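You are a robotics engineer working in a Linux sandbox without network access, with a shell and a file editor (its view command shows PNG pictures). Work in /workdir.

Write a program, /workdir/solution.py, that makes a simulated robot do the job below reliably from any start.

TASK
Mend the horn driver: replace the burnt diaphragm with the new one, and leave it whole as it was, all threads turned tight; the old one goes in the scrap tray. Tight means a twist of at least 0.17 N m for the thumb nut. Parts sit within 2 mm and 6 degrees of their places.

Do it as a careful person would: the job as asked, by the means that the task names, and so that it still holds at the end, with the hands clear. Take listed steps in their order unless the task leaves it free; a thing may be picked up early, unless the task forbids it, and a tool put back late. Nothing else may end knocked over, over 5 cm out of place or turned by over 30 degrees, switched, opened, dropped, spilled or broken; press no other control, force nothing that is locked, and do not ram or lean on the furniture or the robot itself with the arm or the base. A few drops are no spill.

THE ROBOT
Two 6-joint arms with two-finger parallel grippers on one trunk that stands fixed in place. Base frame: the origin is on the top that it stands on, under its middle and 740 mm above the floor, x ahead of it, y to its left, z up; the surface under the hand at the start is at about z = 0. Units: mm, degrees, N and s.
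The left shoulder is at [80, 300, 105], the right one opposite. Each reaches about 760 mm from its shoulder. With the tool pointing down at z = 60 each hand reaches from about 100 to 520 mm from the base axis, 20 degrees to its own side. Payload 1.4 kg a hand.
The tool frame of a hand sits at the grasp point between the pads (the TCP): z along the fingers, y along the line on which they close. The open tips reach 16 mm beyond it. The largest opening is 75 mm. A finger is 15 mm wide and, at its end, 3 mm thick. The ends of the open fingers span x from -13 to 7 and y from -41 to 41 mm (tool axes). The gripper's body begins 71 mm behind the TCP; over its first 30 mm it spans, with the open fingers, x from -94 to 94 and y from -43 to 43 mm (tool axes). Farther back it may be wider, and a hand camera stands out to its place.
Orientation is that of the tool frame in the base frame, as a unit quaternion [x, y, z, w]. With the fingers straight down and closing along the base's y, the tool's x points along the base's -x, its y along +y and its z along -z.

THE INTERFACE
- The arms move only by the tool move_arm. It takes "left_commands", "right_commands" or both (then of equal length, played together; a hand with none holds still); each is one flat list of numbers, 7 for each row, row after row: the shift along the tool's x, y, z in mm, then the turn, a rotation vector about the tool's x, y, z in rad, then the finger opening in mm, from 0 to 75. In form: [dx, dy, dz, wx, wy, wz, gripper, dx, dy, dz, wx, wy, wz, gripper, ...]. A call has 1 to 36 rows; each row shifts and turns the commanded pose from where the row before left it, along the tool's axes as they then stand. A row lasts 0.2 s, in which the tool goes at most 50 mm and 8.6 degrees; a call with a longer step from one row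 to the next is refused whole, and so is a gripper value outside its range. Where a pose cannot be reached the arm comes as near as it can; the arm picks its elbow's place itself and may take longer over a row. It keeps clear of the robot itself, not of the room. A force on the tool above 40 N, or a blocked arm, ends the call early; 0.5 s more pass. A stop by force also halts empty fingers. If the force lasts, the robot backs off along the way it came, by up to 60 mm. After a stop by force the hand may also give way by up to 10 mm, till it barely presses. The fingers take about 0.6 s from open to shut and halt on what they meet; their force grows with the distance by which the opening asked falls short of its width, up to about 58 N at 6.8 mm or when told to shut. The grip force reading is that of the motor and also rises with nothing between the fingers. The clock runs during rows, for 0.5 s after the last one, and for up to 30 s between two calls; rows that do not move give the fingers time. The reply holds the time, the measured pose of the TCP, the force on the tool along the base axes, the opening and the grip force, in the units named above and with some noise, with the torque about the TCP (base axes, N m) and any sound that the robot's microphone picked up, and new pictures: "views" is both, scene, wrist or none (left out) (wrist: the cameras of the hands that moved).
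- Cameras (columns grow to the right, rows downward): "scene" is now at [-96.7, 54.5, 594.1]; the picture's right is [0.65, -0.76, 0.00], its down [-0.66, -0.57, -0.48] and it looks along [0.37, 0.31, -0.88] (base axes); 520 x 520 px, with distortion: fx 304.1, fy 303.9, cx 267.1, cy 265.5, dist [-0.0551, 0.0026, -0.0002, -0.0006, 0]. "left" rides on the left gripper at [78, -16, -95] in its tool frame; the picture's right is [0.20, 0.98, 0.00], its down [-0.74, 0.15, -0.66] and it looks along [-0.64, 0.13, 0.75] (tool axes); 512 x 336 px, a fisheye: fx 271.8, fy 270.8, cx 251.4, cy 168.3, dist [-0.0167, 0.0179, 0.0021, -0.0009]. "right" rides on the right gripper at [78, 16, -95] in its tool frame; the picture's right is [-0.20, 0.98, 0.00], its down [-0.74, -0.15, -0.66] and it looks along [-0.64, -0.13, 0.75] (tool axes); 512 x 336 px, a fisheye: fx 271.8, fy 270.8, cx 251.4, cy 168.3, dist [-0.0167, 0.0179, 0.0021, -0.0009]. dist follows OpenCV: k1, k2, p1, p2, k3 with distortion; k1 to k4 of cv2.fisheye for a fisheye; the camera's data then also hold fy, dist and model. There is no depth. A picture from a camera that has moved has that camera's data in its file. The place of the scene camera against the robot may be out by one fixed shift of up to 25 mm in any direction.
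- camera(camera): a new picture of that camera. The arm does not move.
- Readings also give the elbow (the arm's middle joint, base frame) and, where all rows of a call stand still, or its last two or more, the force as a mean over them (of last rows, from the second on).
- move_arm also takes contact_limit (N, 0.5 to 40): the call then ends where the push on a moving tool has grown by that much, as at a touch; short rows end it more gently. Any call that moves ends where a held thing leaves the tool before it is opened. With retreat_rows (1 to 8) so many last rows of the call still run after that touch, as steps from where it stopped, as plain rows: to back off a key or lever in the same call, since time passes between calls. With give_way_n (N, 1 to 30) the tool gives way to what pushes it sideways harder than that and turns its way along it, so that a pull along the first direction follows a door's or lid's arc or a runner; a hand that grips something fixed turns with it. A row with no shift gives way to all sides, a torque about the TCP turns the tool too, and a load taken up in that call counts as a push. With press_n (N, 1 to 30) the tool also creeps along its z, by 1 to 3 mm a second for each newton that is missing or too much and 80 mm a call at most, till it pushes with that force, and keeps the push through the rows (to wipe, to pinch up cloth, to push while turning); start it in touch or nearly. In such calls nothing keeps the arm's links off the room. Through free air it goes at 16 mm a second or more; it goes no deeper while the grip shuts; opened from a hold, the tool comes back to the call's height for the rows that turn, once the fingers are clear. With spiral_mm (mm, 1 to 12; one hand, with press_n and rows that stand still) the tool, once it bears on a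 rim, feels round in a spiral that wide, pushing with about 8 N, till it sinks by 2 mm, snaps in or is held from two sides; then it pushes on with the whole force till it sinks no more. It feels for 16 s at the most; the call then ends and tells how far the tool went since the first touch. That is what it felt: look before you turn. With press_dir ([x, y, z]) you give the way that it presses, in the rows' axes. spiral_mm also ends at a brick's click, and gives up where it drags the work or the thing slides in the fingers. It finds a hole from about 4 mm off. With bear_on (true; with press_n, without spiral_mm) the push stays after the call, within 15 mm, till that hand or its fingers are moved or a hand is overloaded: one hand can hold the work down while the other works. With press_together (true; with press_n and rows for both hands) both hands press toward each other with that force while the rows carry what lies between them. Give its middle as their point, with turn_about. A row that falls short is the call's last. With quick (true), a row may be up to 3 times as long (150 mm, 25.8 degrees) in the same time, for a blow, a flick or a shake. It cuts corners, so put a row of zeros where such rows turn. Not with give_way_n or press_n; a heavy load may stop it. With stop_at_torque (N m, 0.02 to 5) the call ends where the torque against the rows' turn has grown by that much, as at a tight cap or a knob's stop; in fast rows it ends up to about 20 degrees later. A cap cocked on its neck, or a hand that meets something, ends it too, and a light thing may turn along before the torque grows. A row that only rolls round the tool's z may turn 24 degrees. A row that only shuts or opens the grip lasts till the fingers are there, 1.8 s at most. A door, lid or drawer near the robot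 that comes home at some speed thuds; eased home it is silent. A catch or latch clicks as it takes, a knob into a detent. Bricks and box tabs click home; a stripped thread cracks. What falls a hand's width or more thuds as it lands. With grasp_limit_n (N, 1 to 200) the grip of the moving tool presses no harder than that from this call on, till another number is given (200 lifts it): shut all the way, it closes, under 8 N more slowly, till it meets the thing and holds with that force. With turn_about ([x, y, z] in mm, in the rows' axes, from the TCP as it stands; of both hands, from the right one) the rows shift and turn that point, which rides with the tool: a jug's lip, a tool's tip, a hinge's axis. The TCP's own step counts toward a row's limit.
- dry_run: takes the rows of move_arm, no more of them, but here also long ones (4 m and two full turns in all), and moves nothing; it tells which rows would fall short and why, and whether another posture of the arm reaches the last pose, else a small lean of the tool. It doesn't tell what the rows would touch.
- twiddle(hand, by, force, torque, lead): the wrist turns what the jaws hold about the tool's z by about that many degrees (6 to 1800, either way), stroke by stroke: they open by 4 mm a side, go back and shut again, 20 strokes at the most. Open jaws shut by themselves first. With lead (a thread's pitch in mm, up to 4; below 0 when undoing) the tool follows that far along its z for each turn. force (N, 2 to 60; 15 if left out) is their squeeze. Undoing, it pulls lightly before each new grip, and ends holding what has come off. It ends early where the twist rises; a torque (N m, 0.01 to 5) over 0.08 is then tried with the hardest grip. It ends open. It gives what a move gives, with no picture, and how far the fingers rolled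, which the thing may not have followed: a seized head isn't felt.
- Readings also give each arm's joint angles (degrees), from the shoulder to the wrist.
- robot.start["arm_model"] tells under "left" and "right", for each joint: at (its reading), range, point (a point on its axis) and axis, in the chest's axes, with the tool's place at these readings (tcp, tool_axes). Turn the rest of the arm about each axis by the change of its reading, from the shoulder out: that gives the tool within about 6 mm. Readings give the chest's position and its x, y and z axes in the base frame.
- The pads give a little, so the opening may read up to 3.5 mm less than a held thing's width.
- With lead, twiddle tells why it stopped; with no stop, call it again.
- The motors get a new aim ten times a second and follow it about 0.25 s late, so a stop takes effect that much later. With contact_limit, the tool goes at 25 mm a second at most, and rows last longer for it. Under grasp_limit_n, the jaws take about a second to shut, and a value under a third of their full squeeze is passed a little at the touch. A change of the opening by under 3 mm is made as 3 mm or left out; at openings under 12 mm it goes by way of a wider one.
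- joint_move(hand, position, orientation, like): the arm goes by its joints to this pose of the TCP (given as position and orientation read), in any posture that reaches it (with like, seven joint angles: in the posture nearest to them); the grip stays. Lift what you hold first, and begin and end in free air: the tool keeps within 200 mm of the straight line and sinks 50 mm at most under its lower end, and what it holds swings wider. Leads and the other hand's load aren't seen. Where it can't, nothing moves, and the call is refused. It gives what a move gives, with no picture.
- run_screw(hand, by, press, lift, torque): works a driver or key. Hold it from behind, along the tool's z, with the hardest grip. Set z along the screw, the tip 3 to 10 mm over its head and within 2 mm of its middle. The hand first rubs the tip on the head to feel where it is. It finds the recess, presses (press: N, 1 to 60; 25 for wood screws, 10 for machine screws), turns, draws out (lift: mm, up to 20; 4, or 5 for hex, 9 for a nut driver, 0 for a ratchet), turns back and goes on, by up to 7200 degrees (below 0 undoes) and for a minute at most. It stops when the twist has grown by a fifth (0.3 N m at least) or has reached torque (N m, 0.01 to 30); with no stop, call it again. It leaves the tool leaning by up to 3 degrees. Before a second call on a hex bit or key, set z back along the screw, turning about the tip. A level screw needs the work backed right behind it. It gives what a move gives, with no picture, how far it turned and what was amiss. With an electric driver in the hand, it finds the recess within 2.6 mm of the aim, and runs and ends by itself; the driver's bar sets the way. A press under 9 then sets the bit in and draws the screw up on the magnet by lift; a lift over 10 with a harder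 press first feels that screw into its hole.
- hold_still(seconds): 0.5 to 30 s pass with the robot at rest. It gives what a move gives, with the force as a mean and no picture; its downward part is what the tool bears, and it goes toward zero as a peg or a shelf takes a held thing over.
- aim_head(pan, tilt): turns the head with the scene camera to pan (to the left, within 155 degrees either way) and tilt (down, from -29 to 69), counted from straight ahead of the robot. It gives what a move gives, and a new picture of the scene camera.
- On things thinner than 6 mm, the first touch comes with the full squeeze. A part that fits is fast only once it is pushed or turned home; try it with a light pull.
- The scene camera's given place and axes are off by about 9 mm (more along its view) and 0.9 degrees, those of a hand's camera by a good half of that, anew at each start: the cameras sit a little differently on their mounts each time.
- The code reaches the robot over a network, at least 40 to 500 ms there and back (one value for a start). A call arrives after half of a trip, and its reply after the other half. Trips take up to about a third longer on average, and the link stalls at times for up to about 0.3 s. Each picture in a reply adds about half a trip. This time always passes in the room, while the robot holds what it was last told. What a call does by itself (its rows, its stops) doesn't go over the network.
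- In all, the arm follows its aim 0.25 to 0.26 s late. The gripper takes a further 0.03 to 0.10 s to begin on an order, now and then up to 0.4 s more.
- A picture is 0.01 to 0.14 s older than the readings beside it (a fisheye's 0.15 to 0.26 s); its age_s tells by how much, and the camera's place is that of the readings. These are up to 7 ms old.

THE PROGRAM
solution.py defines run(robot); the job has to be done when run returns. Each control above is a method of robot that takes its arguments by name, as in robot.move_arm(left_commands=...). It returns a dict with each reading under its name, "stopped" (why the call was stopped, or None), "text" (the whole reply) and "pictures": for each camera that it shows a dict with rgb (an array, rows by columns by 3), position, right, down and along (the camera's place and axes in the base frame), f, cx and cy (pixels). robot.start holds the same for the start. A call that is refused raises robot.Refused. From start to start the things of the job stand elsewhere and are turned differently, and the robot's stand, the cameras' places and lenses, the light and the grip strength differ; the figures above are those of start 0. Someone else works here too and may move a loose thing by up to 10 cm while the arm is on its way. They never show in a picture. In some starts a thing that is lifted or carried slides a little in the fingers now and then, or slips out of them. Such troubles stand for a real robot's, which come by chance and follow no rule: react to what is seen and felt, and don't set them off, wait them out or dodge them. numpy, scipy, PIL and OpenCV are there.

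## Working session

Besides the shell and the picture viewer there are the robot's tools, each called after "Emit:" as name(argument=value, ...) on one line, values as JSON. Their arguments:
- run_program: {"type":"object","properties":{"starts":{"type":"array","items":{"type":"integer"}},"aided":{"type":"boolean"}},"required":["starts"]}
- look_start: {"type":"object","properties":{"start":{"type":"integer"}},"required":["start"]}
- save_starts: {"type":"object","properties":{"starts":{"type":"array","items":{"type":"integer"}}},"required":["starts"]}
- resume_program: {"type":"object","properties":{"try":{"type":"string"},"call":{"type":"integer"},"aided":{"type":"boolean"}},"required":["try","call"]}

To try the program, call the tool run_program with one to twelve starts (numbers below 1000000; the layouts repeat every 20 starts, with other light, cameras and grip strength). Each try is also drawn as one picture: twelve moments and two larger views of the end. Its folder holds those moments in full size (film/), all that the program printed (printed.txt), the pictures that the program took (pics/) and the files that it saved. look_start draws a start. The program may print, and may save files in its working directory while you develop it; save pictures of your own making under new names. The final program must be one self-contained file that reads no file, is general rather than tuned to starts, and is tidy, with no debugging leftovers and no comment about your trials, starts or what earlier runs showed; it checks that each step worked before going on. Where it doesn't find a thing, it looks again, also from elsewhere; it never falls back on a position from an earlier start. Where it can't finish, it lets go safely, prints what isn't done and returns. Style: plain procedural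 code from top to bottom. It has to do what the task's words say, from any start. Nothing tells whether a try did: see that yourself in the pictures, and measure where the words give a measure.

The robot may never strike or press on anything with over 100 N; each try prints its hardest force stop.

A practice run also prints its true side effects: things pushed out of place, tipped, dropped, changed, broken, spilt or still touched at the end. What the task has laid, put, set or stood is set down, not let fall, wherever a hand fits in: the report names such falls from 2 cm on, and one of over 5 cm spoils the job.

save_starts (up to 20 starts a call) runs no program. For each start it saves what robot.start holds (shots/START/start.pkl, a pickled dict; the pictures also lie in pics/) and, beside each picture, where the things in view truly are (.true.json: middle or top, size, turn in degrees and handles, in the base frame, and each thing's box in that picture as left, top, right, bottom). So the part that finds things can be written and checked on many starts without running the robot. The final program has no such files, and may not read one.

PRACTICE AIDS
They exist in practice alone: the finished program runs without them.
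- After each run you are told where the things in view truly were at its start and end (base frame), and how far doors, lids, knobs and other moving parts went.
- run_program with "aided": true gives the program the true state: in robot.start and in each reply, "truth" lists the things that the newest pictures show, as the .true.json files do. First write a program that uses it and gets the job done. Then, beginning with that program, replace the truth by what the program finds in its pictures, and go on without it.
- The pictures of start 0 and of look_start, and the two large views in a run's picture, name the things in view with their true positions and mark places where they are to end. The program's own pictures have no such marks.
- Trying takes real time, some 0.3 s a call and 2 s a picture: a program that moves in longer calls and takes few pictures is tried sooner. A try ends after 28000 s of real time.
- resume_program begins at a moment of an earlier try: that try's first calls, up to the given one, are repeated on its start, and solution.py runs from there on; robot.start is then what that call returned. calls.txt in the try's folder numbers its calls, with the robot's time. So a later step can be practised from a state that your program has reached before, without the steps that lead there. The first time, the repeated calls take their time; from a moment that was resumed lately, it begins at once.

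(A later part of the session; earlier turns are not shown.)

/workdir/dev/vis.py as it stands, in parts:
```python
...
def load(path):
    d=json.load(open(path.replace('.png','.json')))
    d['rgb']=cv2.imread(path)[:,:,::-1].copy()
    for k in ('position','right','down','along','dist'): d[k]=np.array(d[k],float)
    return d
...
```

```bash
cd /workdir; mkdir -p src; cat > src/a_geom.py <<'EOF'
import math

import cv2
import numpy as np
from scipy.spatial.transform import Rotation

# Sizes in mm. A shape is a list of upright drums (x, y, radius, bottom, top, edges), where
# edges names the outlines to look for: t = top rim, b = bottom rim, s = sides.
BOARD_Z = 16.0
PLATE_Z = 68.0
EAR = 5.0
STUDS = [(56 * math.cos(a), 56 * math.sin(a)) for a in np.radians([180, 60, -60])]
MAGNET = [(0, 0, 70, BOARD_Z, 56, ''), (0, 0, 67.6, 56, PLATE_Z, 't')]
CAP = ([(0, 0, 27, 0, 21, 'bts'), (0, 0, 25, 21, 23, 't')]
       + [(x, y, 10.5, 0, EAR, 'bt') for x, y in STUDS])
NUT = [(0, 0, 6.5, 0, 11, 'bs'), (0, 0, 11.8, 11, 24, 'bts'), (0, 0, 10, 24, 26, 't')]
# A finger's outline as its camera sees it: (x, distance from the gripping face, z).
FINGER = np.array([[7.8, 20.2, -45], [7.9, 7.4, -14.5], [7.7, 2.6, 12.2], [7.7, 0, 12.7],
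                   [-5.1, -0.4, 10.5], [-55.3, 2.7, -45]])
DOWN = np.diag([-1.0, 1.0, -1.0])


# ---------------------------------------------------------------- poses and cameras

def frame(place=(0, 0, 0), axes=np.eye(3)):
    pose = np.eye(4)
    pose[:3, :3], pose[:3, 3] = axes, place
    return pose


def turn(degrees):
    return Rotation.from_rotvec(degrees, degrees=True).as_matrix()


def turn_of(axes):
    return Rotation.from_matrix(axes).as_rotvec(degrees=True)


def inv(pose):
    return frame(-pose[:3, :3].T @ pose[:3, 3], pose[:3, :3].T)


def apply(pose, points):
    return np.asarray(points, float) @ pose[:3, :3].T + pose[:3, 3]


def norm(vector):
    return float(np.linalg.norm(vector))


def lean(pose):
    """Angle between a pose's z and the vertical."""
    return math.degrees(math.acos(min(1.0, abs(pose[2, 2]))))


def camera_pose(pic):
    axes = np.array([pic['right'], pic['down'], pic['along']], float).T
    return frame(pic['position'], Rotation.from_matrix(axes).as_matrix())


def project(pic, points):
    """Pixels of points given in the camera's frame."""
    k = pic['dist']
    r = np.maximum(np.hypot(points[..., 0], points[..., 1]), 1e-9)
    if pic['model'] == 'fisheye':
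        t = np.arctan2(r, points[..., 2])
        scale = t * np.polyval([k[3], k[2], k[1], k[0], 1], t * t) / r
    else:
        t = np.minimum(r / np.maximum(points[..., 2], 1e-6), 2.0)
        scale = t * np.polyval([k[4], k[1], k[0], 1], t * t) / r
    return points[..., :2] * scale[..., None] * [pic['f'], pic['fy']] + [pic['cx'], pic['cy']]


def rays(pic, pixels):
    """Unit directions of pixels in the camera's frame."""
    k = pic['dist']
    xy = (np.asarray(pixels, float) - [pic['cx'], pic['cy']]) / [pic['f'], pic['fy']]
    t = d = np.maximum(np.linalg.norm(xy, axis=-1, keepdims=True), 1e-9)
    fisheye = pic['model'] == 'fisheye'
    for _ in range(8):
        t = d / np.polyval([k[3], k[2], k[1], k[0], 1] if fisheye else [k[4], k[1], k[0], 1], t * t)
    t = t if fisheye else np.arctan(t)
    return np.concatenate([np.sin(t) * xy / d, np.cos(t)], -1)


def on_level(pic, camera, pixels, z):
    """Where the rays of pixels meet the level z."""
    way = rays(pic, pixels) @ camera[:3, :3].T
    return camera[:3, 3] + way * (z - camera[2, 3]) / np.minimum(way[..., 2:], -1e-3)


def sample(image, pixels):
    flat = pixels.reshape(-1, pixels.shape[-2], 2).astype(np.float32)
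    values = cv2.remap(image, flat, None, cv2.INTER_LINEAR, borderMode=cv2.BORDER_REPLICATE)
    return values.reshape(pixels.shape[:-1] + image.shape[2:])


def tone(pic):
    if 'tone' not in pic:
        lifted = 16 * np.sqrt(np.asarray(pic['rgb'], np.float32) + 6)
        pic['tone'] = cv2.GaussianBlur(lifted, (0, 0), 0.7)
    return pic['tone']


EOF
cat > src/b_fit.py <<'EOF'
# ---------------------------------------------------------------- fitting outlines to pictures

def moved(shape, x, y, z):
    return [(a + x, b + y, r, low + z, high + z, edges) for a, b, r, low, high, edges in shape]


def outline(shape, eye, gap=1.5):
    """Points and tangents of a shape's rims and sides, seen from eye."""
    points, tangents = [], []
    for x, y, r, low, high, edges in shape:
        a = np.linspace(0, 2 * np.pi, int(2 * np.pi * r / min(gap, r / 8)), endpoint=False)
        for z in [low] * ('b' in edges) + [high] * ('t' in edges):
            points.append(np.stack([x + r * np.cos(a), y + r * np.sin(a), z + 0 * a], 1))
            tangents.append(np.stack([-np.sin(a), np.cos(a), 0 * a], 1))
        away = math.hypot(eye[0] - x, eye[1] - y)
        if 's' in edges and away > 1.5 * r:
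            z = np.arange(low + 1, high - 0.5, gap)
            for side in (1, -1):
                b = math.atan2(eye[1] - y, eye[0] - x) + side * math.acos(r / away)
                points.append(np.stack([x + r * math.cos(b) + 0 * z, y + r * math.sin(b) + 0 * z, z], 1))
                tangents.append(np.tile([0.0, 0.0, 1.0], (len(z), 1)))
    return np.vstack(points), np.vstack(tangents)


def behind_drums(points, eye, shape, grow):
    way = eye - points
    a = np.maximum(way[:, 0] ** 2 + way[:, 1] ** 2, 1e-9)
    rise = np.where(np.abs(way[:, 2]) < 1e-6, 1e-6, way[:, 2])
    hidden = np.zeros(len(points), bool)
    for x, y, r, low, high, _ in shape:
        u, v = points[:, 0] - x, points[:, 1] - y
        b = u * way[:, 0] + v * way[:, 1]
        root = np.sqrt(np.maximum(b * b - a * (u * u + v * v - (r + grow) ** 2), 0))
        t0, t1 = (low - points[:, 2]) / rise, (high + grow - points[:, 2]) / rise
        enter = np.maximum(np.maximum((-b - root) / a, np.minimum(t0, t1)), 0)
        hidden |= np.minimum(np.minimum((root - b) / a, np.maximum(t0, t1)), 1) > enter
    return hidden


def behind_fingers(points, eye, width):
    """Which points (tool frame) the fingers or the gripper's body hide from the hand's camera."""
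    sides = [(1, 0, 0, 9.5), (0, -1, 0, 1.0), (-1, 0, 0.73, 15.5)]
    pieces = (sides + [(0, 0, 1, 15), (0, 1, 0.18, 6.3)], sides + [(0, 0, 1, -12), (0, 1, 0.43, 3.5)])
    hidden = (eye[0] - points[:, 0]) > 2.6 * (points[:, 2] - eye[2])
    for side in (1, -1):
        start, end = (p * [1, side, 1] - [0, width / 2, 0] for p in (points, eye))
        for piece in np.array(pieces):
            room = piece[:, 3] - start @ piece[:, :3].T
            speed = (end - start) @ piece[:, :3].T
            t = room / np.where(np.abs(speed) < 1e-9, 1e-9, speed)
            enter = np.where(speed < 0, t, 0).max(1)
            hidden |= np.where(speed >= 0, t, 1).min(1) > np.maximum(enter, 0)
    return hidden


def in_sight(pic, points):
    """Which points (camera frame) lie in the picture and are not hidden by the hand."""
    pixels = project(pic, points)
    rows, columns = pic['rgb'].shape[:2]
    seen = (pixels > 3).all(-1) & (pixels < [columns - 4, rows - 4]).all(-1)
    if 'mount' in pic:
        seen &= ~behind_fingers(apply(pic['mount'], points), pic['mount'][:3, 3], pic['width'])
    return seen


def visible_outline(pic, shape, pose, covers=()):
    """The visible part of the outline of a shape at pose (camera frame); covers stand before it."""
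    eye = inv(pose)[:3, 3]
    points, tangents = outline(shape, eye)
    seen = in_sight(pic, apply(pose, points)) & ~behind_drums(points, eye, shape, -0.3)
    for cover, where in covers:
        seen &= ~behind_drums(apply(inv(where) @ pose, points), inv(where)[:3, 3], cover, 1.5)
    return points[seen], tangents[seen]


def pixels_and_normals(pic, pose, points, tangents):
    pixels = project(pic, apply(pose, points))
    along = project(pic, apply(pose, points + 0.1 * tangents)) - pixels
    along /= np.maximum(np.linalg.norm(along, axis=1, keepdims=True), 1e-9)
    return pixels, along[:, ::-1] * [1, -1]


def nearest_edges(pic, pixels, normals, reach, brighter=False):
    """Offset along each normal to the best edge within reach, and that edge's strength."""
    steps = np.arange(-reach - 1, reach + 1.01, 0.5)
    line = pixels[:, None] + steps[:, None] * normals[:, None]
    along = normals[:, None, ::-1] * [1, -1]
    profile = sum(sample(tone(pic), line + k * along) for k in (-1, 0, 1)) / 3
    change = profile[:, 2:] - profile[:, :-2]
    slope = np.maximum(change.mean(2), 0) if brighter else np.linalg.norm(change, axis=2)
    steps, middle = steps[2:-2], slope[:, 1:-1]
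    peak = (middle >= slope[:, 2:]) & (middle > slope[:, :-2])
    merit = peak * (middle if brighter else np.sqrt(middle)) * np.exp(-0.5 * (steps / (0.8 * reach)) ** 2)
    best, each = merit.argmax(1), np.arange(len(pixels))
    a, b, c = (slope[each, best + k] for k in range(3))
    offset = steps[best] + 0.25 * np.clip((a - c) / np.minimum(a - 2 * b + c, -1e-6), -2, 2)
    return offset, np.where(merit.max(1) > 0, b, 0)


def nudged(pose, step, pivot):
    """Pose shifted by step[:3] and turned by step[3:] about pivot, in its own axes."""
    axes = turn(step[3:])
    return pose @ frame(pivot + step[:3] - axes @ pivot, axes)


def align(sights, guess, slack, pivot, reaches, start=None, brighter=False):
    """Fit a pose to edges. sights(pose) lists (picture, points, tangents); slack is how far, in mm
    and degrees, the pose is expected to be from guess. Gives the pose and the share of points on edges."""
    pose, pivot, share = guess if start is None else start, np.asarray(pivot, float), 0.0
    stiffness = 1 / np.asarray(slack, float) ** 2
    for reach in reaches:
        found = []
        for pic, points, tangents in sights(pose):
            if len(points) >= 8:
                pixels, normals = pixels_and_normals(pic, pose, points, tangents)
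                offset, strength = nearest_edges(pic, pixels, normals, reach, brighter)
                found.append((pic, points, pixels + offset[:, None] * normals, normals, strength))
        if not found:
            return pose, 0.0
        strength = np.concatenate([item[4] for item in found])

        def misses(trial):
            return np.concatenate([((project(pic, apply(trial, points)) - goal) * normals).sum(1)
                                   for pic, points, goal, normals, _ in found])

        slopes = np.stack([(misses(nudged(pose, 0.01 * e, pivot)) - misses(pose)) / 0.01 for e in np.eye(6)], 1)
        relative = inv(guess) @ pose
        drift = np.r_[apply(relative, pivot) - pivot, turn_of(relative[:3, :3])]
        miss, step = misses(pose), np.zeros(6)
        for scale in reach * np.array([1, 0.5, 0.3, 0.25, 0.25]):
            weight = 0.3 * np.clip(strength / 12, 0, 1) ** 2 / (1 + ((miss + slopes @ step) / scale) ** 2)
            step = -np.linalg.solve(slopes.T @ (weight[:, None] * slopes) + np.diag(stiffness),
                                    slopes.T @ (weight * miss) + stiffness * drift)
        pose = nudged(pose, step, pivot)
        share = float(np.mean((np.abs(miss + slopes @ step) < 0.9) & (strength > 5)))
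    return pose, share


def edge_maps(pic):
    """How clear an edge is at each pixel, for twelve directions."""
    if 'edges' not in pic:
        gx, gy = cv2.Sobel(tone(pic), -1, 1, 0) / 8, cv2.Sobel(tone(pic), -1, 0, 1) / 8
        slopes = [np.linalg.norm(gx * math.cos(a) + gy * math.sin(a), axis=2) for a in np.arange(12) * np.pi / 12]
        pic['edges'] = [cv2.GaussianBlur(np.clip(slopes[k] - slopes[k - 6], 0, 8), (0, 0), 1.3) for k in range(12)]
    return pic['edges']


def best_shifts(pic, pixels, normals, reach, count):
    """The shifts in the picture that lay an outline best on edges."""
    maps = [np.pad(m, reach) for m in edge_maps(pic)]
    kinds = np.round(np.arctan2(normals[:, 1], normals[:, 0]) * 12 / np.pi).astype(int) % 12
    size = 2 * reach + 1
    merit = sum(maps[k][v:v + size, u:u + size] for (u, v), k in zip(np.round(pixels).astype(int), kinds))
    shifts = []
    for _ in range(count):
        v, u = np.unravel_index(merit.argmax(), merit.shape)
        shifts.append(np.array([u, v]) - reach)
        merit[max(v - 5, 0):v + 6, max(u - 5, 0):u + 7] = -1
    return shifts


def fit(pic, shape, guess, slack, search=0, covers=(), pivot=(0, 0, 0)):
    """Pose (camera frame) of a shape near guess and how well it fits, 0 to 1; search is in pixels."""
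    def sights(pose):
        return [(pic, *visible_outline(pic, shape, pose, covers))]

    _, points, tangents = sights(guess)[0]
    if len(points) < 20:
        return guess, 0.0
    starts = [guess]
    if search:
        pixels, normals = pixels_and_normals(pic, guess, points, tangents)
        middle = apply(guess, points).mean(0)
        for shift in best_shifts(pic, pixels, normals, search, 3):
            way = rays(pic, project(pic, middle) + shift)
            starts.append(frame(way * norm(middle) - middle) @ guess)
    fits = [align(sights, guess, slack, pivot, (7, 5, 4, 3, 3, 2, 2, 2), start) for start in starts]
    return max(fits, key=lambda result: result[1])


def finger_outline(width):
    points, tangents = [], []
    for side in (1, -1):
        corners = FINGER * [1, side, 1] + [0, side * width / 2, 0]
        for a, b, count in zip(corners, corners[1:], (14, 14, 2, 6, 24)):
            points.append(a + (np.arange(count)[:, None] + 0.5) / count * (b - a))
            tangents.append(np.tile(side * (b - a) / norm(b - a), (count, 1)))
    return np.vstack(points), np.vstack(tangents)


def fit_mount(pics, nominal):
    """The camera's true pose on its hand, from the dark fingers in its pictures."""
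    def sights(_):
        return [(pic, *finger_outline(pic['width'])) for pic in pics]

    fits = [align(sights, inv(nominal), [4, 4, 4, 0.3, 0.3, 0.3], nominal[:3, 3], (16, 12, 8, 5, 3, 2, 2),
                  inv(nominal) @ frame(shift), True) for shift in ([0, 0, 0], [5, 0, 4], [-5, 0, -4])]
    pose, share = max(fits, key=lambda result: result[1])
    return inv(pose), share


EOF
cat > dev/lib.py <<'EOF'
import glob,pickle,json,sys,os
for f in sorted(glob.glob('/workdir/src/[a-x]_*.py')): exec(open(f).read())
def load(path):
    d=json.load(open(path.replace('.png','.json')))
    d['rgb']=cv2.imread(path)[:,:,::-1].copy()
    for k in ('position','right','down','along','dist'): d[k]=np.array(d[k],float)
    return d
def nominal(hand):
    s=1 if hand=='left' else -1
    R=np.array([[s*.2031,.9791,0],[-.7383,s*.1532,-.6569],[-.6432,s*.1334,.754]]).T
    return frame([78,-16*s,-95.5],Rotation.from_matrix(R).as_matrix())
def draw(pic,uvs,scale=3,crop=None,gamma=.7,text=None):
    im=(255*(pic['rgb']/255.)**gamma).astype('uint8')
    im=cv2.resize(im,None,fx=scale,fy=scale,interpolation=cv2.INTER_CUBIC)
    for uv,col in uvs:
        for u,v in np.asarray(uv).reshape(-1,2):
            if abs(u)<2000 and abs(v)<2000: cv2.circle(im,(int(((u+.5)*scale-.5)*8),int(((v+.5)*scale-.5)*8)),6,col,-1,cv2.LINE_AA,3)
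    if crop: im=np.ascontiguousarray(im[int(crop[1]*scale):int(crop[3]*scale),int(crop[0]*scale):int(crop[2]*scale)])
    if text: cv2.putText(im,text,(4,14),0,.5,(255,255,0),1,cv2.LINE_AA)
    return im
def save(ims,path='/workdir/pics/a.png',cols=2):
    h=max(i.shape[0] for i in ims);w=max(i.shape[1] for i in ims)
    W=np.zeros((h*((len(ims)+cols-1)//cols),w*cols,3),'uint8')
    for k,i in enumerate(ims): W[k//cols*h:k//cols*h+i.shape[0],k%cols*w:k%cols*w+i.shape[1]]=i
    cv2.imwrite(path,W[:,:,::-1])
def over(pic,shape,pose,covers=()): return project(pic,apply(pose,visible_outline(pic,shape,pose,covers)[0]))
def ba(data,mk,G,keys,iters=4,reach=2):
    """data: list of [pic, pose, covers]; refine geometry G[keys] and the poses."""
    from scipy.optimize import least_squares
    for it in range(iters):
        ms=[]
        for pic,pose,covers in data:
            sh=mk(G);eye=inv(pose)[:3,3];P,Tn=outline(sh,eye)
            ok=in_sight(pic,apply(pose,P))&~behind_drums(P,eye,sh,-.3)
            for cover,where in covers: ok&=~behind_drums(apply(inv(where)@pose,P),inv(where)[:3,3],cover,1.5)
            # numeric derivative of points by geometry, through drum ids
            ids=np.concatenate([[k]*len(outline([d],eye)[0]) for k,d in enumerate(sh) if d[5].strip('s') or (d[5] and math.hypot(eye[0]-d[0],eye[1]-d[1])>1.5*d[2])])
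            P,Tn,ids=P[ok],Tn[ok],ids[ok];uv,n=pixels_and_normals(pic,pose,P,Tn);off,st=nearest_edges(pic,uv,n,reach)
            D=np.array([d[:5] for d in sh],float)[ids];u=(P[:,:2]-D[:,:2])/D[:,2:3];t=(P[:,2]-D[:,3])/(D[:,4]-D[:,3])
            ms.append((ids,u,t,uv+off[:,None]*n,n,np.clip(st/12,0,1)))
        def f(x):
            g=dict(G);g.update(zip(keys,x));A=np.array([d[:5] for d in mk(g)],float);out=[]
            for i,(d,(ids,u,t,q,n,w)) in enumerate(zip(data,ms)):
                D=A[ids];P=np.c_[D[:,:2]+u*D[:,2:3],D[:,3]+t*(D[:,4]-D[:,3])]
                out.append(w*((project(d[0],apply(nudged(d[1],x[len(keys)+6*i:][:6],np.zeros(3)),P))-q)*n).sum(1))
            return np.r_[np.concatenate(out),.05*x[len(keys):]]
        s=least_squares(f,np.r_[[G[k] for k in keys],np.zeros(6*len(data))],loss='cauchy',f_scale=.4,max_nfev=12)
        G.update(zip(keys,s.x));print({k:round(float(G[k]),2) for k in keys},round(np.median(np.abs(s.fun)),3))
        for i,d in enumerate(data): d[1]=nudged(d[1],s.x[len(keys)+6*i:][:6],np.zeros(3))
EOF
cat > dev/t5.py <<'EOF'
exec(open('/workdir/dev/lib.py').read())
import time
G=dict(pr=67.6,hr=25.,hz=91.,hr2=27.,hz2=89.,nr=10.,nz=99.,nr2=11.8,nz2=97.,nz1=84.,kr=6.5,er=10.5,ez=73.,sr=56.)
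def mk(G):
    s=[(0,0,70,16,56,''),(0,0,G['pr'],56,68,'t'),(0,0,G['hr2'],68,G['hz2'],'bts'),(0,0,G['hr'],G['hz2'],G['hz'],'t')]
    for x,y in STUDS:
        s+=[(x,y,G['er'],68,G['ez'],'bt'),(x,y,G['kr'],G['ez'],G['nz1'],'bs'),(x,y,G['nr2'],G['nz1'],G['nz2'],'bts'),(x,y,G['nr'],G['nz2'],G['nz'],'t')]
    return s
data=[];meta=[]
for st,cy in [(0,305),(2,105),(4,305),(6,105)]:
    log=pickle.load(open(f'runs/005_start{st}/log.pkl','rb'))
    for r in log: r['pictures']['left']['width']=r['left_width']
    M,sh=fit_mount([log[i]['pictures']['left'] for i in (0,1)],nominal('left'));print(st,(M[:3,3]-nominal('left')[:3,3]).round(1),sh)
    for r in log[:6]:
        pic=r['pictures']['left'];pic['mount']=M
        H=frame([-285,-cy,0])@camera_pose(pic)@inv(nominal('left'))
        t=time.time();pose,q=fit(pic,mk(G),inv(H@M),[10,10,10,4,4,4],45,pivot=(0,0,80));data.append([pic,pose,()]);meta.append((st,H,M,q,time.time()-t))
good=[d for d,m in zip(data,meta) if m[3]>.4]
ba(good,mk,G,[k for k in G if k!='sr'])
ims=[]
for (pic,pose,_),(st,B,M,q,t) in zip(data,meta):
    A=inv(pose)@inv(M);print(st,B[:3,3].round(),'dp',(A[:3,3]-B[:3,3]).round(1),'dr',turn_of(A[:3,:3]@B[:3,:3].T).round(1),round(q,2),round(t,1))
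    ims.append(draw(pic,[(over(pic,mk(G),pose),(0,255,0))],3,(130,0,400,210)))
save([ims[i] for i in (0,7,14,21)])
EOF
time python3 dev/t5.py
```

```text
0 [5.3 6.6 1.7] 0.06666666666666667
2 [ 1.3 -7.3  1.4] 0.07916666666666666
4 [-16.3   3.4  -2.5] 0.07083333333333333
6 [-3.5 -0.3 -1.8] 0.0625
{'pr': 67.42, 'hr': 25.02, 'hz': 91.34, 'hr2': 27.15, 'hz2': 89.08, 'nr': 10.43, 'nz': 99.33, 'nr2': 11.99, 'nz2': 97.47, 'nz1': 85.55, 'kr': 6.96, 'er': 10.61, 'ez': 72.81} 0.238
{'pr': 67.42, 'hr': 25.03, 'hz': 91.31, 'hr2': 27.17, 'hz2': 89.03, 'nr': 10.45, 'nz': 99.34, 'nr2': 12.03, 'nz2': 97.45, 'nz1': 85.74, 'kr': 7.14, 'er': 10.66, 'ez': 72.8} 0.24
{'pr': 67.42, 'hr': 25.03, 'hz': 91.3, 'hr2': 27.18, 'hz2': 89.02, 'nr': 10.45, 'nz': 99.34, 'nr2': 12.03, 'nz2': 97.44, 'nz1': 85.75, 'kr': 7.19, 'er': 10.68, 'ez': 72.81} 0.24
{'pr': 67.42, 'hr': 25.03, 'hz': 91.3, 'hr2': 27.18, 'hz2': 89.02, 'nr': 10.45, 'nz': 99.34, 'nr2': 12.03, 'nz2': 97.43, 'nz1': 85.75, 'kr': 7.19, 'er': 10.68, 'ez': 72.82} 0.24
0 [-15.  -0. 143.] dp [ 3.5 -9.1  3.9] dr [-1.2 -0.7  2.5] 0.73 0.2
0 [-57.  -0. 125.] dp [ 3.6 -8.8  3.2] dr [-1.2 -0.8  2.3] 0.7 0.2
0 [ 30.  48. 126.] dp [10.8 -0.3  4.3] dr [-0.8 -0.8  2.4] 0.77 0.2
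0 [ 26. -49. 126.] dp [-7.2 -6.4  3. ] dr [-1.6 -0.1  2.8] 0.76 0.2
0 [  -0. -127.  138.] dp [ 3.1 -7.   3.5] dr [-1.1 -0.3  2.6] 0.77 0.2
0 [  -0. -136.   58.] dp [ 3.  -7.9  3.6] dr [-0.9 -0.4  2.4] 0.69 0.2
2 [-17.  -0. 142.] dp [ 4.4 16.6  5.6] dr [1.4 2.  2.9] 0.74 0.2
2 [-57.  -1. 125.] dp [ 4.8 17.6  4.8] dr [1.7 1.6 2.9] 0.62 0.2
2 [ 28.  49. 125.] dp [-3.8 12.   6.9] dr [0.5 2.2 2.5] 0.78 0.2
2 [ 28. -50. 127.] dp [ 9.5 12.   4.3] dr [1.6 1.4 2.9] 0.73 0.2
2 [   2. -108.  130.] dp [ 8.1 17.8  4.6] dr [2.  1.4 2.7] 0.73 0.2
2 [  -2. -134.   57.] dp [ 6.9 20.3  4.3] dr [1.7 1.2 1.7] 0.61 0.2
4 [-17.   2. 143.] dp [-12.5 -10.4  -9.6] dr [-1.  -1.3  5.7] 0.71 0.2
4 [-57.   1. 125.] dp [-12.6 -10.3  -9.9] dr [-0.8 -1.4  5.6] 0.62 0.2
4 [ 29.  49. 125.] dp [  4.1 -13.3  -8.3] dr [-0.8 -1.6  5.8] 0.76 0.2
4 [ 27. -48. 125.] dp [-16.5   6.2 -10.3] dr [-0.9 -0.8  6.1] 0.72 0.2
4 [  -1. -124.  137.] dp [-13.1 -10.9  -9.2] dr [-1.2 -0.9  5.8] 0.67 0.2
4 [  -0. -134.   59.] dp [-13.8  -6.4 -10.6] dr [-1.   0.1  5.3] 0.67 0.2
6 [-16.   1. 141.] dp [-2.2  0.9 -0.4] dr [ 0.6  0.  -0.6] 0.77 0.2
6 [-57.   0. 124.] dp [-1.4  1.8 -1.6] dr [ 0.7 -0.2 -0.4] 0.73 0.2
6 [ 29.  49. 125.] dp [-2.6 -1.8  0.6] dr [ 0.3 -0.2 -0.8] 0.76 0.2
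6 [ 29. -50. 126.] dp [-0.1  2.5 -1. ] dr [ 0.8 -0.  -0.4] 0.75 0.2
6 [   4. -107.  129.] dp [-0.3  1.8 -2.4] dr [ 0.8 -0.3 -0.5] 0.73 0.2
6 [  -0. -136.   61.] dp [-0.9  3.3 -2.7] dr [ 0.3  0.1 -1.5] 0.64 0.2
real	0m24.097s
user	0m31.407s
sys	0m0.731s
```

View /workdir/pics/a.png

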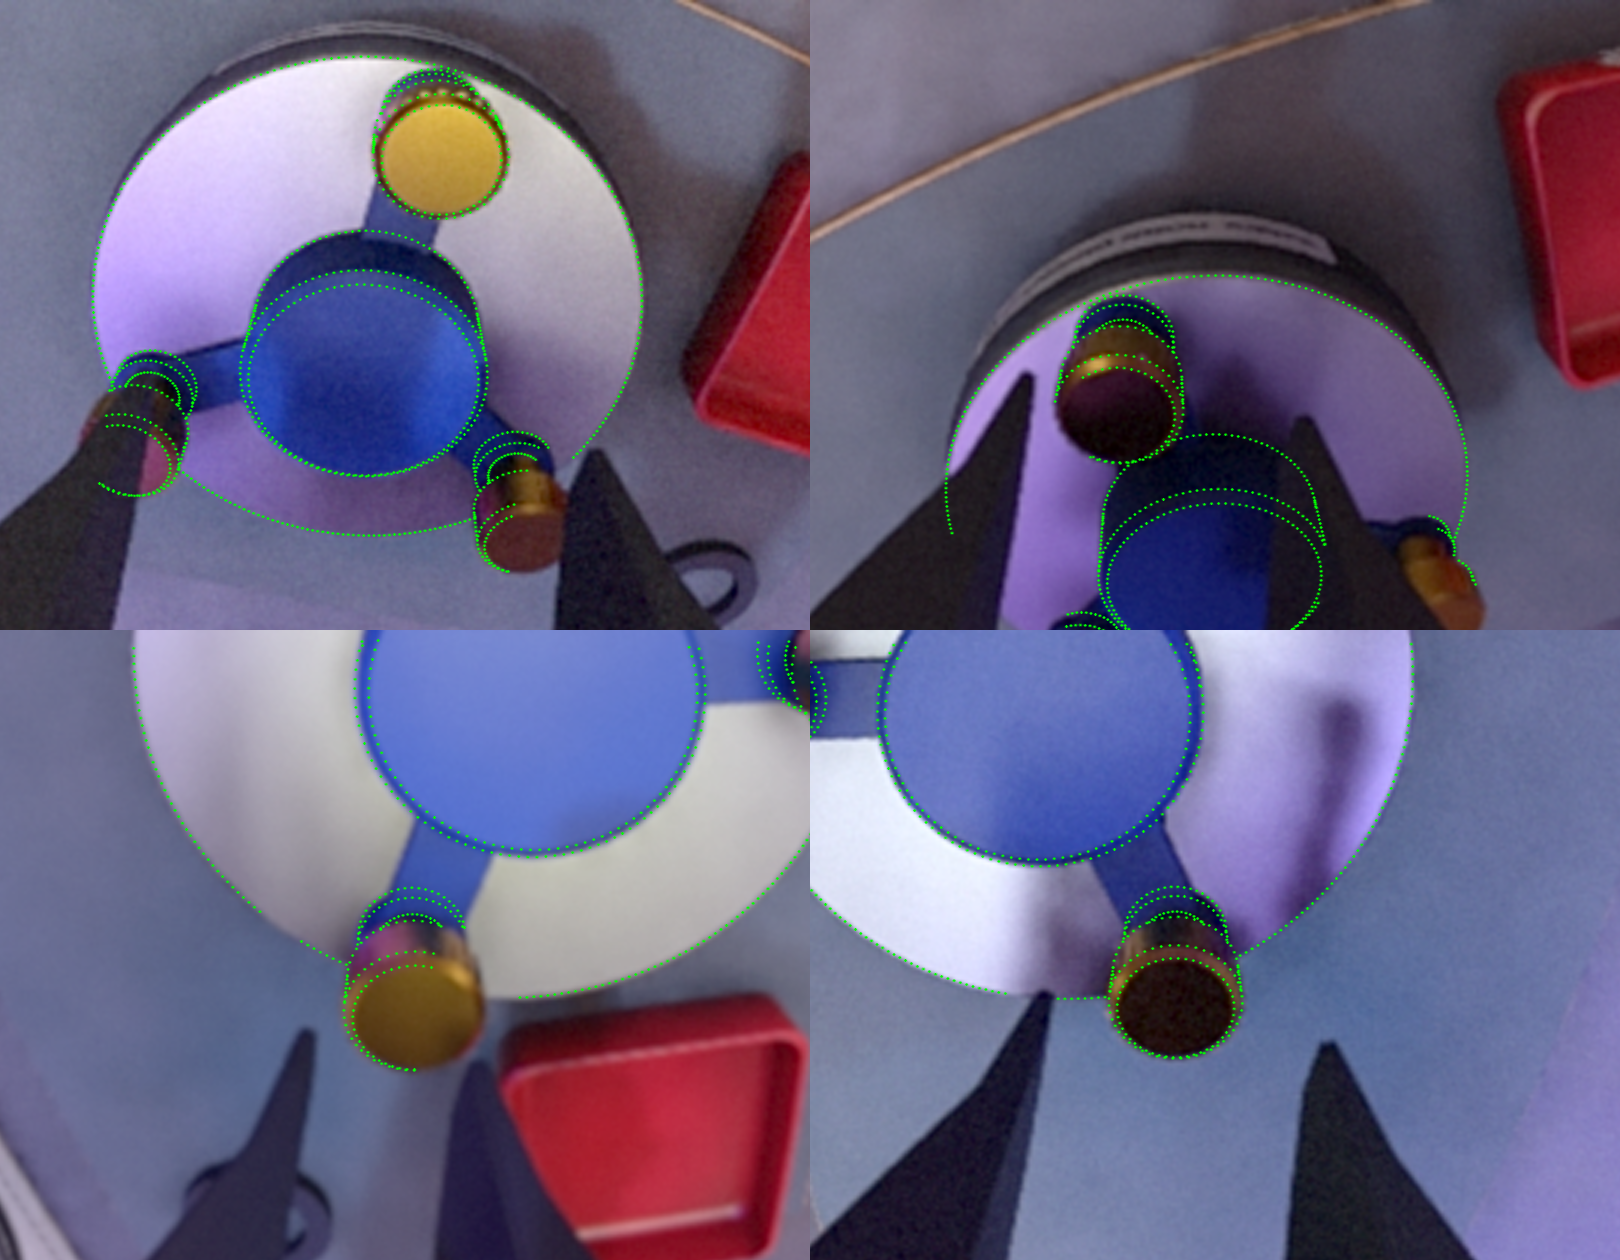

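```bash
cd /workdir; sed -i 's/tangents.append(np.tile(side \* (b - a)/tangents.append(np.tile(side * (a - b)/' src/b_fit.py
python3 - <<'EOF'
s=open('/workdir/src/a_geom.py').read()
s=s.replace("(0, 0, 67.6, 56","(0, 0, 67.4, 56").replace("(0, 0, 27, 0, 21, 'bts'), (0, 0, 25, 21, 23, 't')","(0, 0, 27.15, 0, 21, 'bts'), (0, 0, 25, 21, 23.2, 't')").replace("10.5, 0, EAR","10.6, 0, EAR")
s=s.replace("[(0, 0, 6.5, 0, 11, 'bs'), (0, 0, 11.8, 11, 24, 'bts'), (0, 0, 10, 24, 26, 't')]","[(0, 0, 7.1, 0, 12.6, 'bs'), (0, 0, 12, 12.6, 24.4, 'bts'), (0, 0, 10.4, 24.4, 26.2, 't')]")
open('/workdir/src/a_geom.py','w').write(s)
EOF
sed -i 's/^ba(good/#ba(good/; s/^G=dict.*/G=dict(pr=67.4,hr=25.,hz=91.2,hr2=27.15,hz2=89.,nr=10.4,nz=99.2,nr2=12,nz2=97.4,nz1=85.6,kr=7.1,er=10.6,ez=73.,sr=56.)/' dev/t5.py; python3 dev/t5.py
```

```text
0 [ 3.3 -1.7 -2.8] 0.8791666666666667
2 [ 3.4  1.3 -7.1] 0.8541666666666666
4 [-2.  -2.8  5.7] 0.9208333333333333
6 [-0.6 -1.  -4.2] 0.8958333333333334
0 [-15.  -0. 143.] dp [ 1.  -0.9 -1.2] dr [-1.2 -0.6  2.4] 0.85 0.2
0 [-57.  -0. 125.] dp [ 1.2 -0.7 -1.8] dr [-1.3 -0.5  2.4] 0.76 0.2
0 [ 30.  48. 126.] dp [ 2.4  1.3 -0.6] dr [-0.8 -0.7  2.4] 0.85 0.2
0 [ 26. -49. 126.] dp [-1.5 -0.1 -2. ] dr [-1.5 -0.1  2.8] 0.86 0.2
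0 [  -0. -127.  138.] dp [ 0.5  1.3 -1.8] dr [-1.1 -0.2  2.5] 0.82 0.2
0 [  -0. -136.   58.] dp [ 2.3  2.1 -2.5] dr [-0.7  0.2  2.9] 0.75 0.2
2 [-17.  -0. 142.] dp [ 1.2  8.2 -3.2] dr [1.1 2.1 3.1] 0.82 0.2
2 [-57.  -1. 125.] dp [ 1.7  9.1 -4.2] dr [1.5 1.8 3.1] 0.76 0.2
2 [ 28.  49. 125.] dp [ 1.8  5.1 -2.1] dr [0.2 2.  2.7] 0.84 0.2
2 [ 28. -50. 127.] dp [ 0.3 10.6 -4.2] dr [1.5 1.8 3.2] 0.85 0.2
2 [   2. -108.  130.] dp [ 3.3 10.2 -4.3] dr [1.8 1.7 3. ] 0.81 0.2
2 [  -2. -134.   57.] dp [ 3.9 12.1 -4.7] dr [1.4 1.3 2. ] 0.72 0.2
4 [-17.   2. 143.] dp [ 1.2 -2.8 -0.9] dr [-0.9 -1.5  5.6] 0.8 0.2
4 [-57.   1. 125.] dp [ 1.6 -2.6 -1.4] dr [-0.8 -1.5  5.3] 0.73 0.2
4 [ 29.  49. 125.] dp [ 4.3  2.6 -0. ] dr [-0.5 -1.6  5.6] 0.85 0.2
4 [ 27. -48. 125.] dp [-3.1 -2.  -1.5] dr [-1.1 -1.1  5.9] 0.79 0.2
4 [  -1. -124.  137.] dp [ 0.7 -2.9 -0.9] dr [-1.1 -1.   5.5] 0.72 0.2
4 [  -0. -134.   59.] dp [ 2.3 -1.1 -0.5] dr [-1.3 -0.1  6. ] 0.62 0.2
6 [-16.   1. 141.] dp [ 0.6 -0.2 -2.9] dr [ 0.6 -0.1 -0.7] 0.84 0.2
6 [-57.   0. 124.] dp [ 1.6  0.6 -4.1] dr [ 0.7 -0.3 -0.5] 0.79 0.2
6 [ 29.  49. 125.] dp [-0.1  0.1 -1.8] dr [ 0.4 -0.2 -0.9] 0.85 0.2
6 [ 29. -50. 126.] dp [ 0.3 -0.4 -3.4] dr [ 0.7 -0.1 -0.5] 0.84 0.2
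6 [   4. -107.  129.] dp [ 2.4  0.2 -4.9] dr [ 0.9 -0.4 -0.5] 0.82 0.2
6 [  -0. -136.   61.] dp [ 2.6  2.3 -5.4] dr [ 0.4  0.1 -1.3] 0.74 0.2
```

```bash
cd /workdir; cat > src/c_arm.py <<'EOF'
# ---------------------------------------------------------------- one arm
# An arm is a dict. Its true pose is the read one plus the 'shift' and 'twist' that its camera last showed.

def new_arm(robot, name):
    arm = {'robot': robot, 'name': name, 'reply': robot.start, 'grip': 75.0, 'held': None,
           'shift': np.zeros(3), 'twist': np.eye(3), 'doubt': 1.0}
    side = 1 if name == 'left' else -1
    axes = np.array([[0.2031 * side, 0.9791, 0], [-0.7383, 0.1532 * side, -0.6569], [-0.6432, 0.1334 * side, 0.754]])
    arm['nominal'] = arm['mount'] = frame([78, -16 * side, -95.5], Rotation.from_matrix(axes.T).as_matrix())
    return arm


def reading(arm, what):
    return np.array(arm['reply'][arm['name'] + '_' + what], float)


def read_pose(arm):
    return frame(reading(arm, 'position'), Rotation.from_quat(reading(arm, 'orientation')).as_matrix())


def tool(arm):
    read = read_pose(arm)
    return frame(read[:3, 3] + arm['shift'], arm['twist'] @ read[:3, :3])


def correct(arm, true):
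    read = read_pose(arm)
    arm['shift'], arm['twist'] = true[:3, 3] - read[:3, 3], true[:3, :3] @ read[:3, :3].T


def upright(place, yaw):
    return frame(place, turn([0, 0, yaw]) @ DOWN)


def yaw_of(pose):
    return math.degrees(math.atan2(-pose[0, 1], pose[1, 1]))


def play(arm, rows, **options):
    for first in range(0, len(rows), 36):
        flat = [float(value) for row in rows[first:first + 36] for value in row]
        arm['reply'] = arm['robot'].move_arm(**{arm['name'] + '_commands': flat}, **options)
        if arm['reply']['stopped']:
            break
    return arm['reply']['stopped']


def rows_to(arm, goal, step=25.0):
    """Rows that take the tool on a straight line from where it is to the true pose goal."""
    now = read_pose(arm)
    way = goal[:3, 3] - arm['shift'] - now[:3, 3]
    spin = turn_of(now[:3, :3].T @ arm['twist'].T @ goal[:3, :3])
    count = max(1, math.ceil(max(norm(way) / step, norm(spin) / 7)))
    return [[*(now[:3, :3] @ turn(spin * k / count)).T @ way / count, *np.radians(spin) / count, arm['grip']]
            for k in range(count)]


def still(arm, count):
    return [[0, 0, 0, 0, 0, 0, arm['grip']]] * count


def gap(pose, goal):
    return norm(goal[:3, 3] - pose[:3, 3]), norm(turn_of(pose[:3, :3].T @ goal[:3, :3]))


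def move(arm, goal, within=3.0, step=25.0, tries=8):
    """Go to goal, and make up for the soft joints until the readings are within so many mm of it."""
    for _ in range(tries):
        if play(arm, rows_to(arm, goal, step) + still(arm, 1)):
            return False
        distance, angle = gap(tool(arm), goal)
        if distance <= within and angle <= max(within, 1.0):
            return True
    return False


def set_grip(arm, opening, **options):
    arm['grip'] = float(opening)
    play(arm, still(arm, 4), **options)
    return float(reading(arm, 'width'))


def picture(arm):
    play(arm, still(arm, 1), views='wrist')
    return dict(arm['reply']['pictures'][arm['name']], mount=arm['mount'], width=float(reading(arm, 'width')))


def calibrate(arm):
    """Find where the camera sits against the fingers."""
    pics = []
    for opening in (75, 45):
        set_grip(arm, opening)
        pics.append(picture(arm))
    mount, share = fit_mount(pics, arm['nominal'])
    if share > 0.6:
        arm['mount'] = mount
    return share > 0.6


EOF
cat > dev/dbg.py <<'EOF'

# ======== DEBUG APPENDIX ========
import os as _os, pickle as _pickle, time as _time, traceback as _tb
_LOG=open('log.txt','w'); _N=[0]; _PICS={}; _T0=_time.time()
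def say(*a):
    _LOG.write('[%d] '%_N[0]+' '.join(str(np.round(x,2).tolist()) if isinstance(x,(np.ndarray,float,np.floating)) else str(x) for x in a)+'\n'); _LOG.flush()
class _Rob:
    def __init__(s,r): s._r=r; s.start=r.start; s.Refused=r.Refused; s.truth={}
    def __getattr__(s,n):
        f=getattr(s._r,n)
        def g(*a,**k):
            r=f(*a,**k)
            if n!='dry_run': _N[0]+=1
            h='right' if 'right_commands' in k or k.get('hand')=='right' else 'left'
            o={a:b for a,b in k.items() if 'commands' not in a}
            if n=='dry_run': return r
            extra=[l for l in r['text'].split('\n') if not l.startswith(('left_','right_','chest','head','time_s','left joints','right joints'))]
            c=np.array(k.get(h+'_commands',[0]*7)).reshape(-1,7)
            say('  .',n,h[0],len(c),np.round(c[:,:3].sum(0),1),o,'t',r.get('time_s'),r.get(h+'_position'),'F',r.get(h+'_wrist_force'),'M',r.get(h+'_wrist_torque'),'w',r.get(h+'_width'),r.get(h+'_finger_force'),'j',(r.get(h+'_joint angles') or [0]*7)[4::2],r['stopped'] or '',' | '.join(extra)[:600])
            for p in r.get('pictures',{}).values(): p['call']=_N[0]
            if r.get('truth'):
                s.truth=r['truth']
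                say('  truth',[(t['name'][:9],t.get('centre'),t.get('tilt'),t.get('yaw')) for t in r['truth'] if any(w in t['name'] for w in ('nut','cap','diaph'))])
            return r
        return g
_fit=fit
def fit(pic,shape,guess,slack,search=0,covers=(),pivot=(0,0,0)):
    pose,q=_fit(pic,shape,guess,slack,search,covers,pivot)
    _PICS.setdefault(pic.get('call',0),[{k:v for k,v in pic.items() if k not in('tone','edges')},[]])[1].append((shape,guess,pose,q,list(covers),slack,search,pivot))
    d=inv(guess)@pose
    say('  fit n=%d'%len(shape),'q',q,'d',apply(d,pivot)-pivot,turn_of(d[:3,:3]))
    return pose,q
_run=run
def run(robot):
    try: _run(_Rob(robot))
    except Exception: print(_tb.format_exc()[-900:]); say(_tb.format_exc())
    finally:
        say('real time',_time.time()-_T0); _pickle.dump(_PICS,open('fits.pkl','wb'))
EOF
cat > dev/build.sh <<'EOF'
#!/bin/bash
# usage: build.sh main.py [clean]
cd /workdir
if [ "$2" = clean ]; then cat src/[a-x]_*.py $1 > solution.py; else cat src/[a-x]_*.py $1 dev/dbg.py > solution.py; fi
python3 -m py_compile solution.py
EOF
chmod +x dev/build.sh
cat > dev/show.py <<'EOF'
exec(open('/workdir/dev/lib.py').read())
# show.py run call,call,... [scale] [crop] [cols]
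a=sys.argv[1:];F=pickle.load(open(f'/workdir/runs/{a[0]}/fits.pkl','rb'))
calls=[int(c) for c in a[1].split(',')] if a[1]!='all' else sorted(F)
sc=float(a[2]) if len(a)>2 else 1.5
crop=[int(v) for v in a[3].split(',')] if len(a)>3 and a[3]!='-' else None
ims=[]
for c in calls:
    c=min(F,key=lambda k:abs(k-c));pic,fits=F[c]
    cols=[(0,255,0),(255,255,0),(0,255,255),(255,0,255),(255,128,0)]
    ims.append(draw(pic,[(over(pic,f[0],f[2],f[4]),cols[i%5]) for i,f in enumerate(fits)] if not os.environ.get('RAW') else [],sc,crop,text='%d: '%c+' '.join('%.2f'%f[3] for f in fits)))
save(ims,cols=int(a[4]) if len(a)>4 else 2)
EOF
cat > dev/e1.py <<'EOF'
def look(arm,D,shape,search=0,covers=()):
    pic=picture(arm)
    pose,q=fit(pic,shape,inv(tool(arm)@arm['mount'])@D,[8,8,8,3,3,3] if search>20 else [3,3,3,1,1,1],search,covers,pivot=(0,0,80))
    if q>.45: correct(arm,D@inv(pose)@inv(arm['mount']))
    say('look',tool(arm)[:3,3]-D[:3,3],turn_of(tool(arm)[:3,:3]@DOWN),q)
    return pic
def servo(arm,D,shape,goal,within=.8):
    for i in range(4):
        move(arm,goal,within*.7); look(arm,D,shape,12)
        if gap(tool(arm),goal)[0]<within: break
def run(robot):
    T={t['name']:t for t in robot.start['truth']}
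    c=np.array(T['horn driver magnet']['centre']);c[2]=0;D=frame(c)
    arm=new_arm(robot,'left');y=-35 if c[1]<200 else 0
    move(arm,upright([385,295,145],0),8);move(arm,upright(c+[-15,0,140],y),5)
    say(calibrate(arm),arm['mount'][:3,3])
    full=MAGNET+moved(CAP,0,0,68)+sum((moved(NUT,x,y_,73) for x,y_ in STUDS),[])
    look(arm,D,full,45)
    set_grip(arm,40)
    s=c+[*STUDS[0],0]
    servo(arm,D,full,upright(s+[0,0,122],y))
    servo(arm,D,full,upright(s+[0,0,98],y))
    set_grip(arm,0,grasp_limit_n=20)
    look(arm,D,full)
    for i in range(6):
        arm['reply']=robot.twiddle(hand='left',by=-180,force=20,lead=-1.5)
        say(arm['reply']['text'][-500:] if i==0 else '')
        held=reading(arm,'width')<27
        arm['grip']=0. if held else float(reading(arm,'width'))
        pic=look(arm,D,MAGNET+moved(CAP,0,0,68)+sum((moved(NUT,x,y_,73) for x,y_ in STUDS[1:]),[]),12)
        C=tool(arm)@arm['mount']
        p,q=fit(pic,NUT,inv(C)@frame(s+[0,0,74]),[3,3,5,1,1,.01],10);say('nut',(C@p)[:3,3]-s)
        if held: break
    move(arm,frame([0,0,20])@tool(arm));pic=look(arm,D,MAGNET+moved(CAP,0,0,68),12)
EOF
dev/build.sh dev/e1.py
```

```text
(no output)
```

Emit:
run_program(starts=[4], aided=true)

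```text
start 4: the program ran to its end; ended at 354 s after 56 calls; force stops 0; side effects: none; picture: runs/006_start4/film.png
truly, at the start (base frame, mm): new diaphragm middle [287.0, 85.0, 27.0], turned -7.0 degrees; driver back cap middle [271.0, 305.0, 80.0], turned -90.0 degrees; thumb nut middle [229.0, 305.0, 86.0], turned -90.0 degrees; thumb nut middle [313.0, 257.0, 86.0], turned -90.0 degrees; thumb nut middle [313.0, 353.0, 86.0], turned -90.0 degrees; scrap tray inside top [255.0, 460.0, 20.0], turned -90.0 degrees; yellow patch lead middle [370.0, -300.0, 3.0]; horn driver magnet middle [285.0, 305.0, 49.0], turned -90.0 degrees; yellow patch plug middle [413.0, -194.0, 7.0], turned 0.0 degrees; driver board middle [315.0, 210.0, 12.0], turned -90.0 degrees; yellow patch plug middle [327.0, -194.0, 7.0], turned 0.0 degrees; blue patch plug middle [288.0, -194.0, 7.0], turned 0.0 degrees; blue patch lead middle [245.0, -300.0, 3.0]; driver leaflet middle [579.0, 446.0, 133.0], turned -90.0 degrees; scrap tray middle [255.0, 460.0, 29.0], turned -90.0 degrees; blue patch plug middle [202.0, -194.0, 7.0], turned 0.0 degrees
truly, at the end (base frame, mm): new diaphragm middle [287.0, 85.0, 27.0], turned -7.0 degrees; driver back cap middle [271.0, 305.0, 80.0], turned -90.0 degrees; thumb nut middle [229.0, 305.0, 89.0], turned -123.0 degrees; thumb nut middle [313.0, 257.0, 86.0], turned -90.0 degrees; thumb nut middle [313.0, 354.0, 86.0], turned -90.0 degrees; scrap tray inside top [255.0, 460.0, 20.0], turned -90.0 degrees; horn driver magnet middle [285.0, 305.0, 49.0], turned -90.0 degrees; yellow patch lead middle [370.0, -300.0, 3.0]; yellow patch plug middle [413.0, -194.0, 7.0], turned 0.0 degrees; yellow patch plug middle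 [327.0, -194.0, 7.0], turned 0.0 degrees; driver board middle [315.0, 210.0, 12.0], turned -90.0 degrees; blue patch plug middle [288.0, -194.0, 7.0], turned 0.0 degrees; scrap tray middle [255.0, 460.0, 29.0], turned -90.0 degrees; blue patch lead middle [245.0, -300.0, 3.0]; blue patch plug middle [202.0, -194.0, 7.0], turned 0.0 degrees; green patch plug middle [327.0, 614.0, 7.0], turned -180.0 degrees
```

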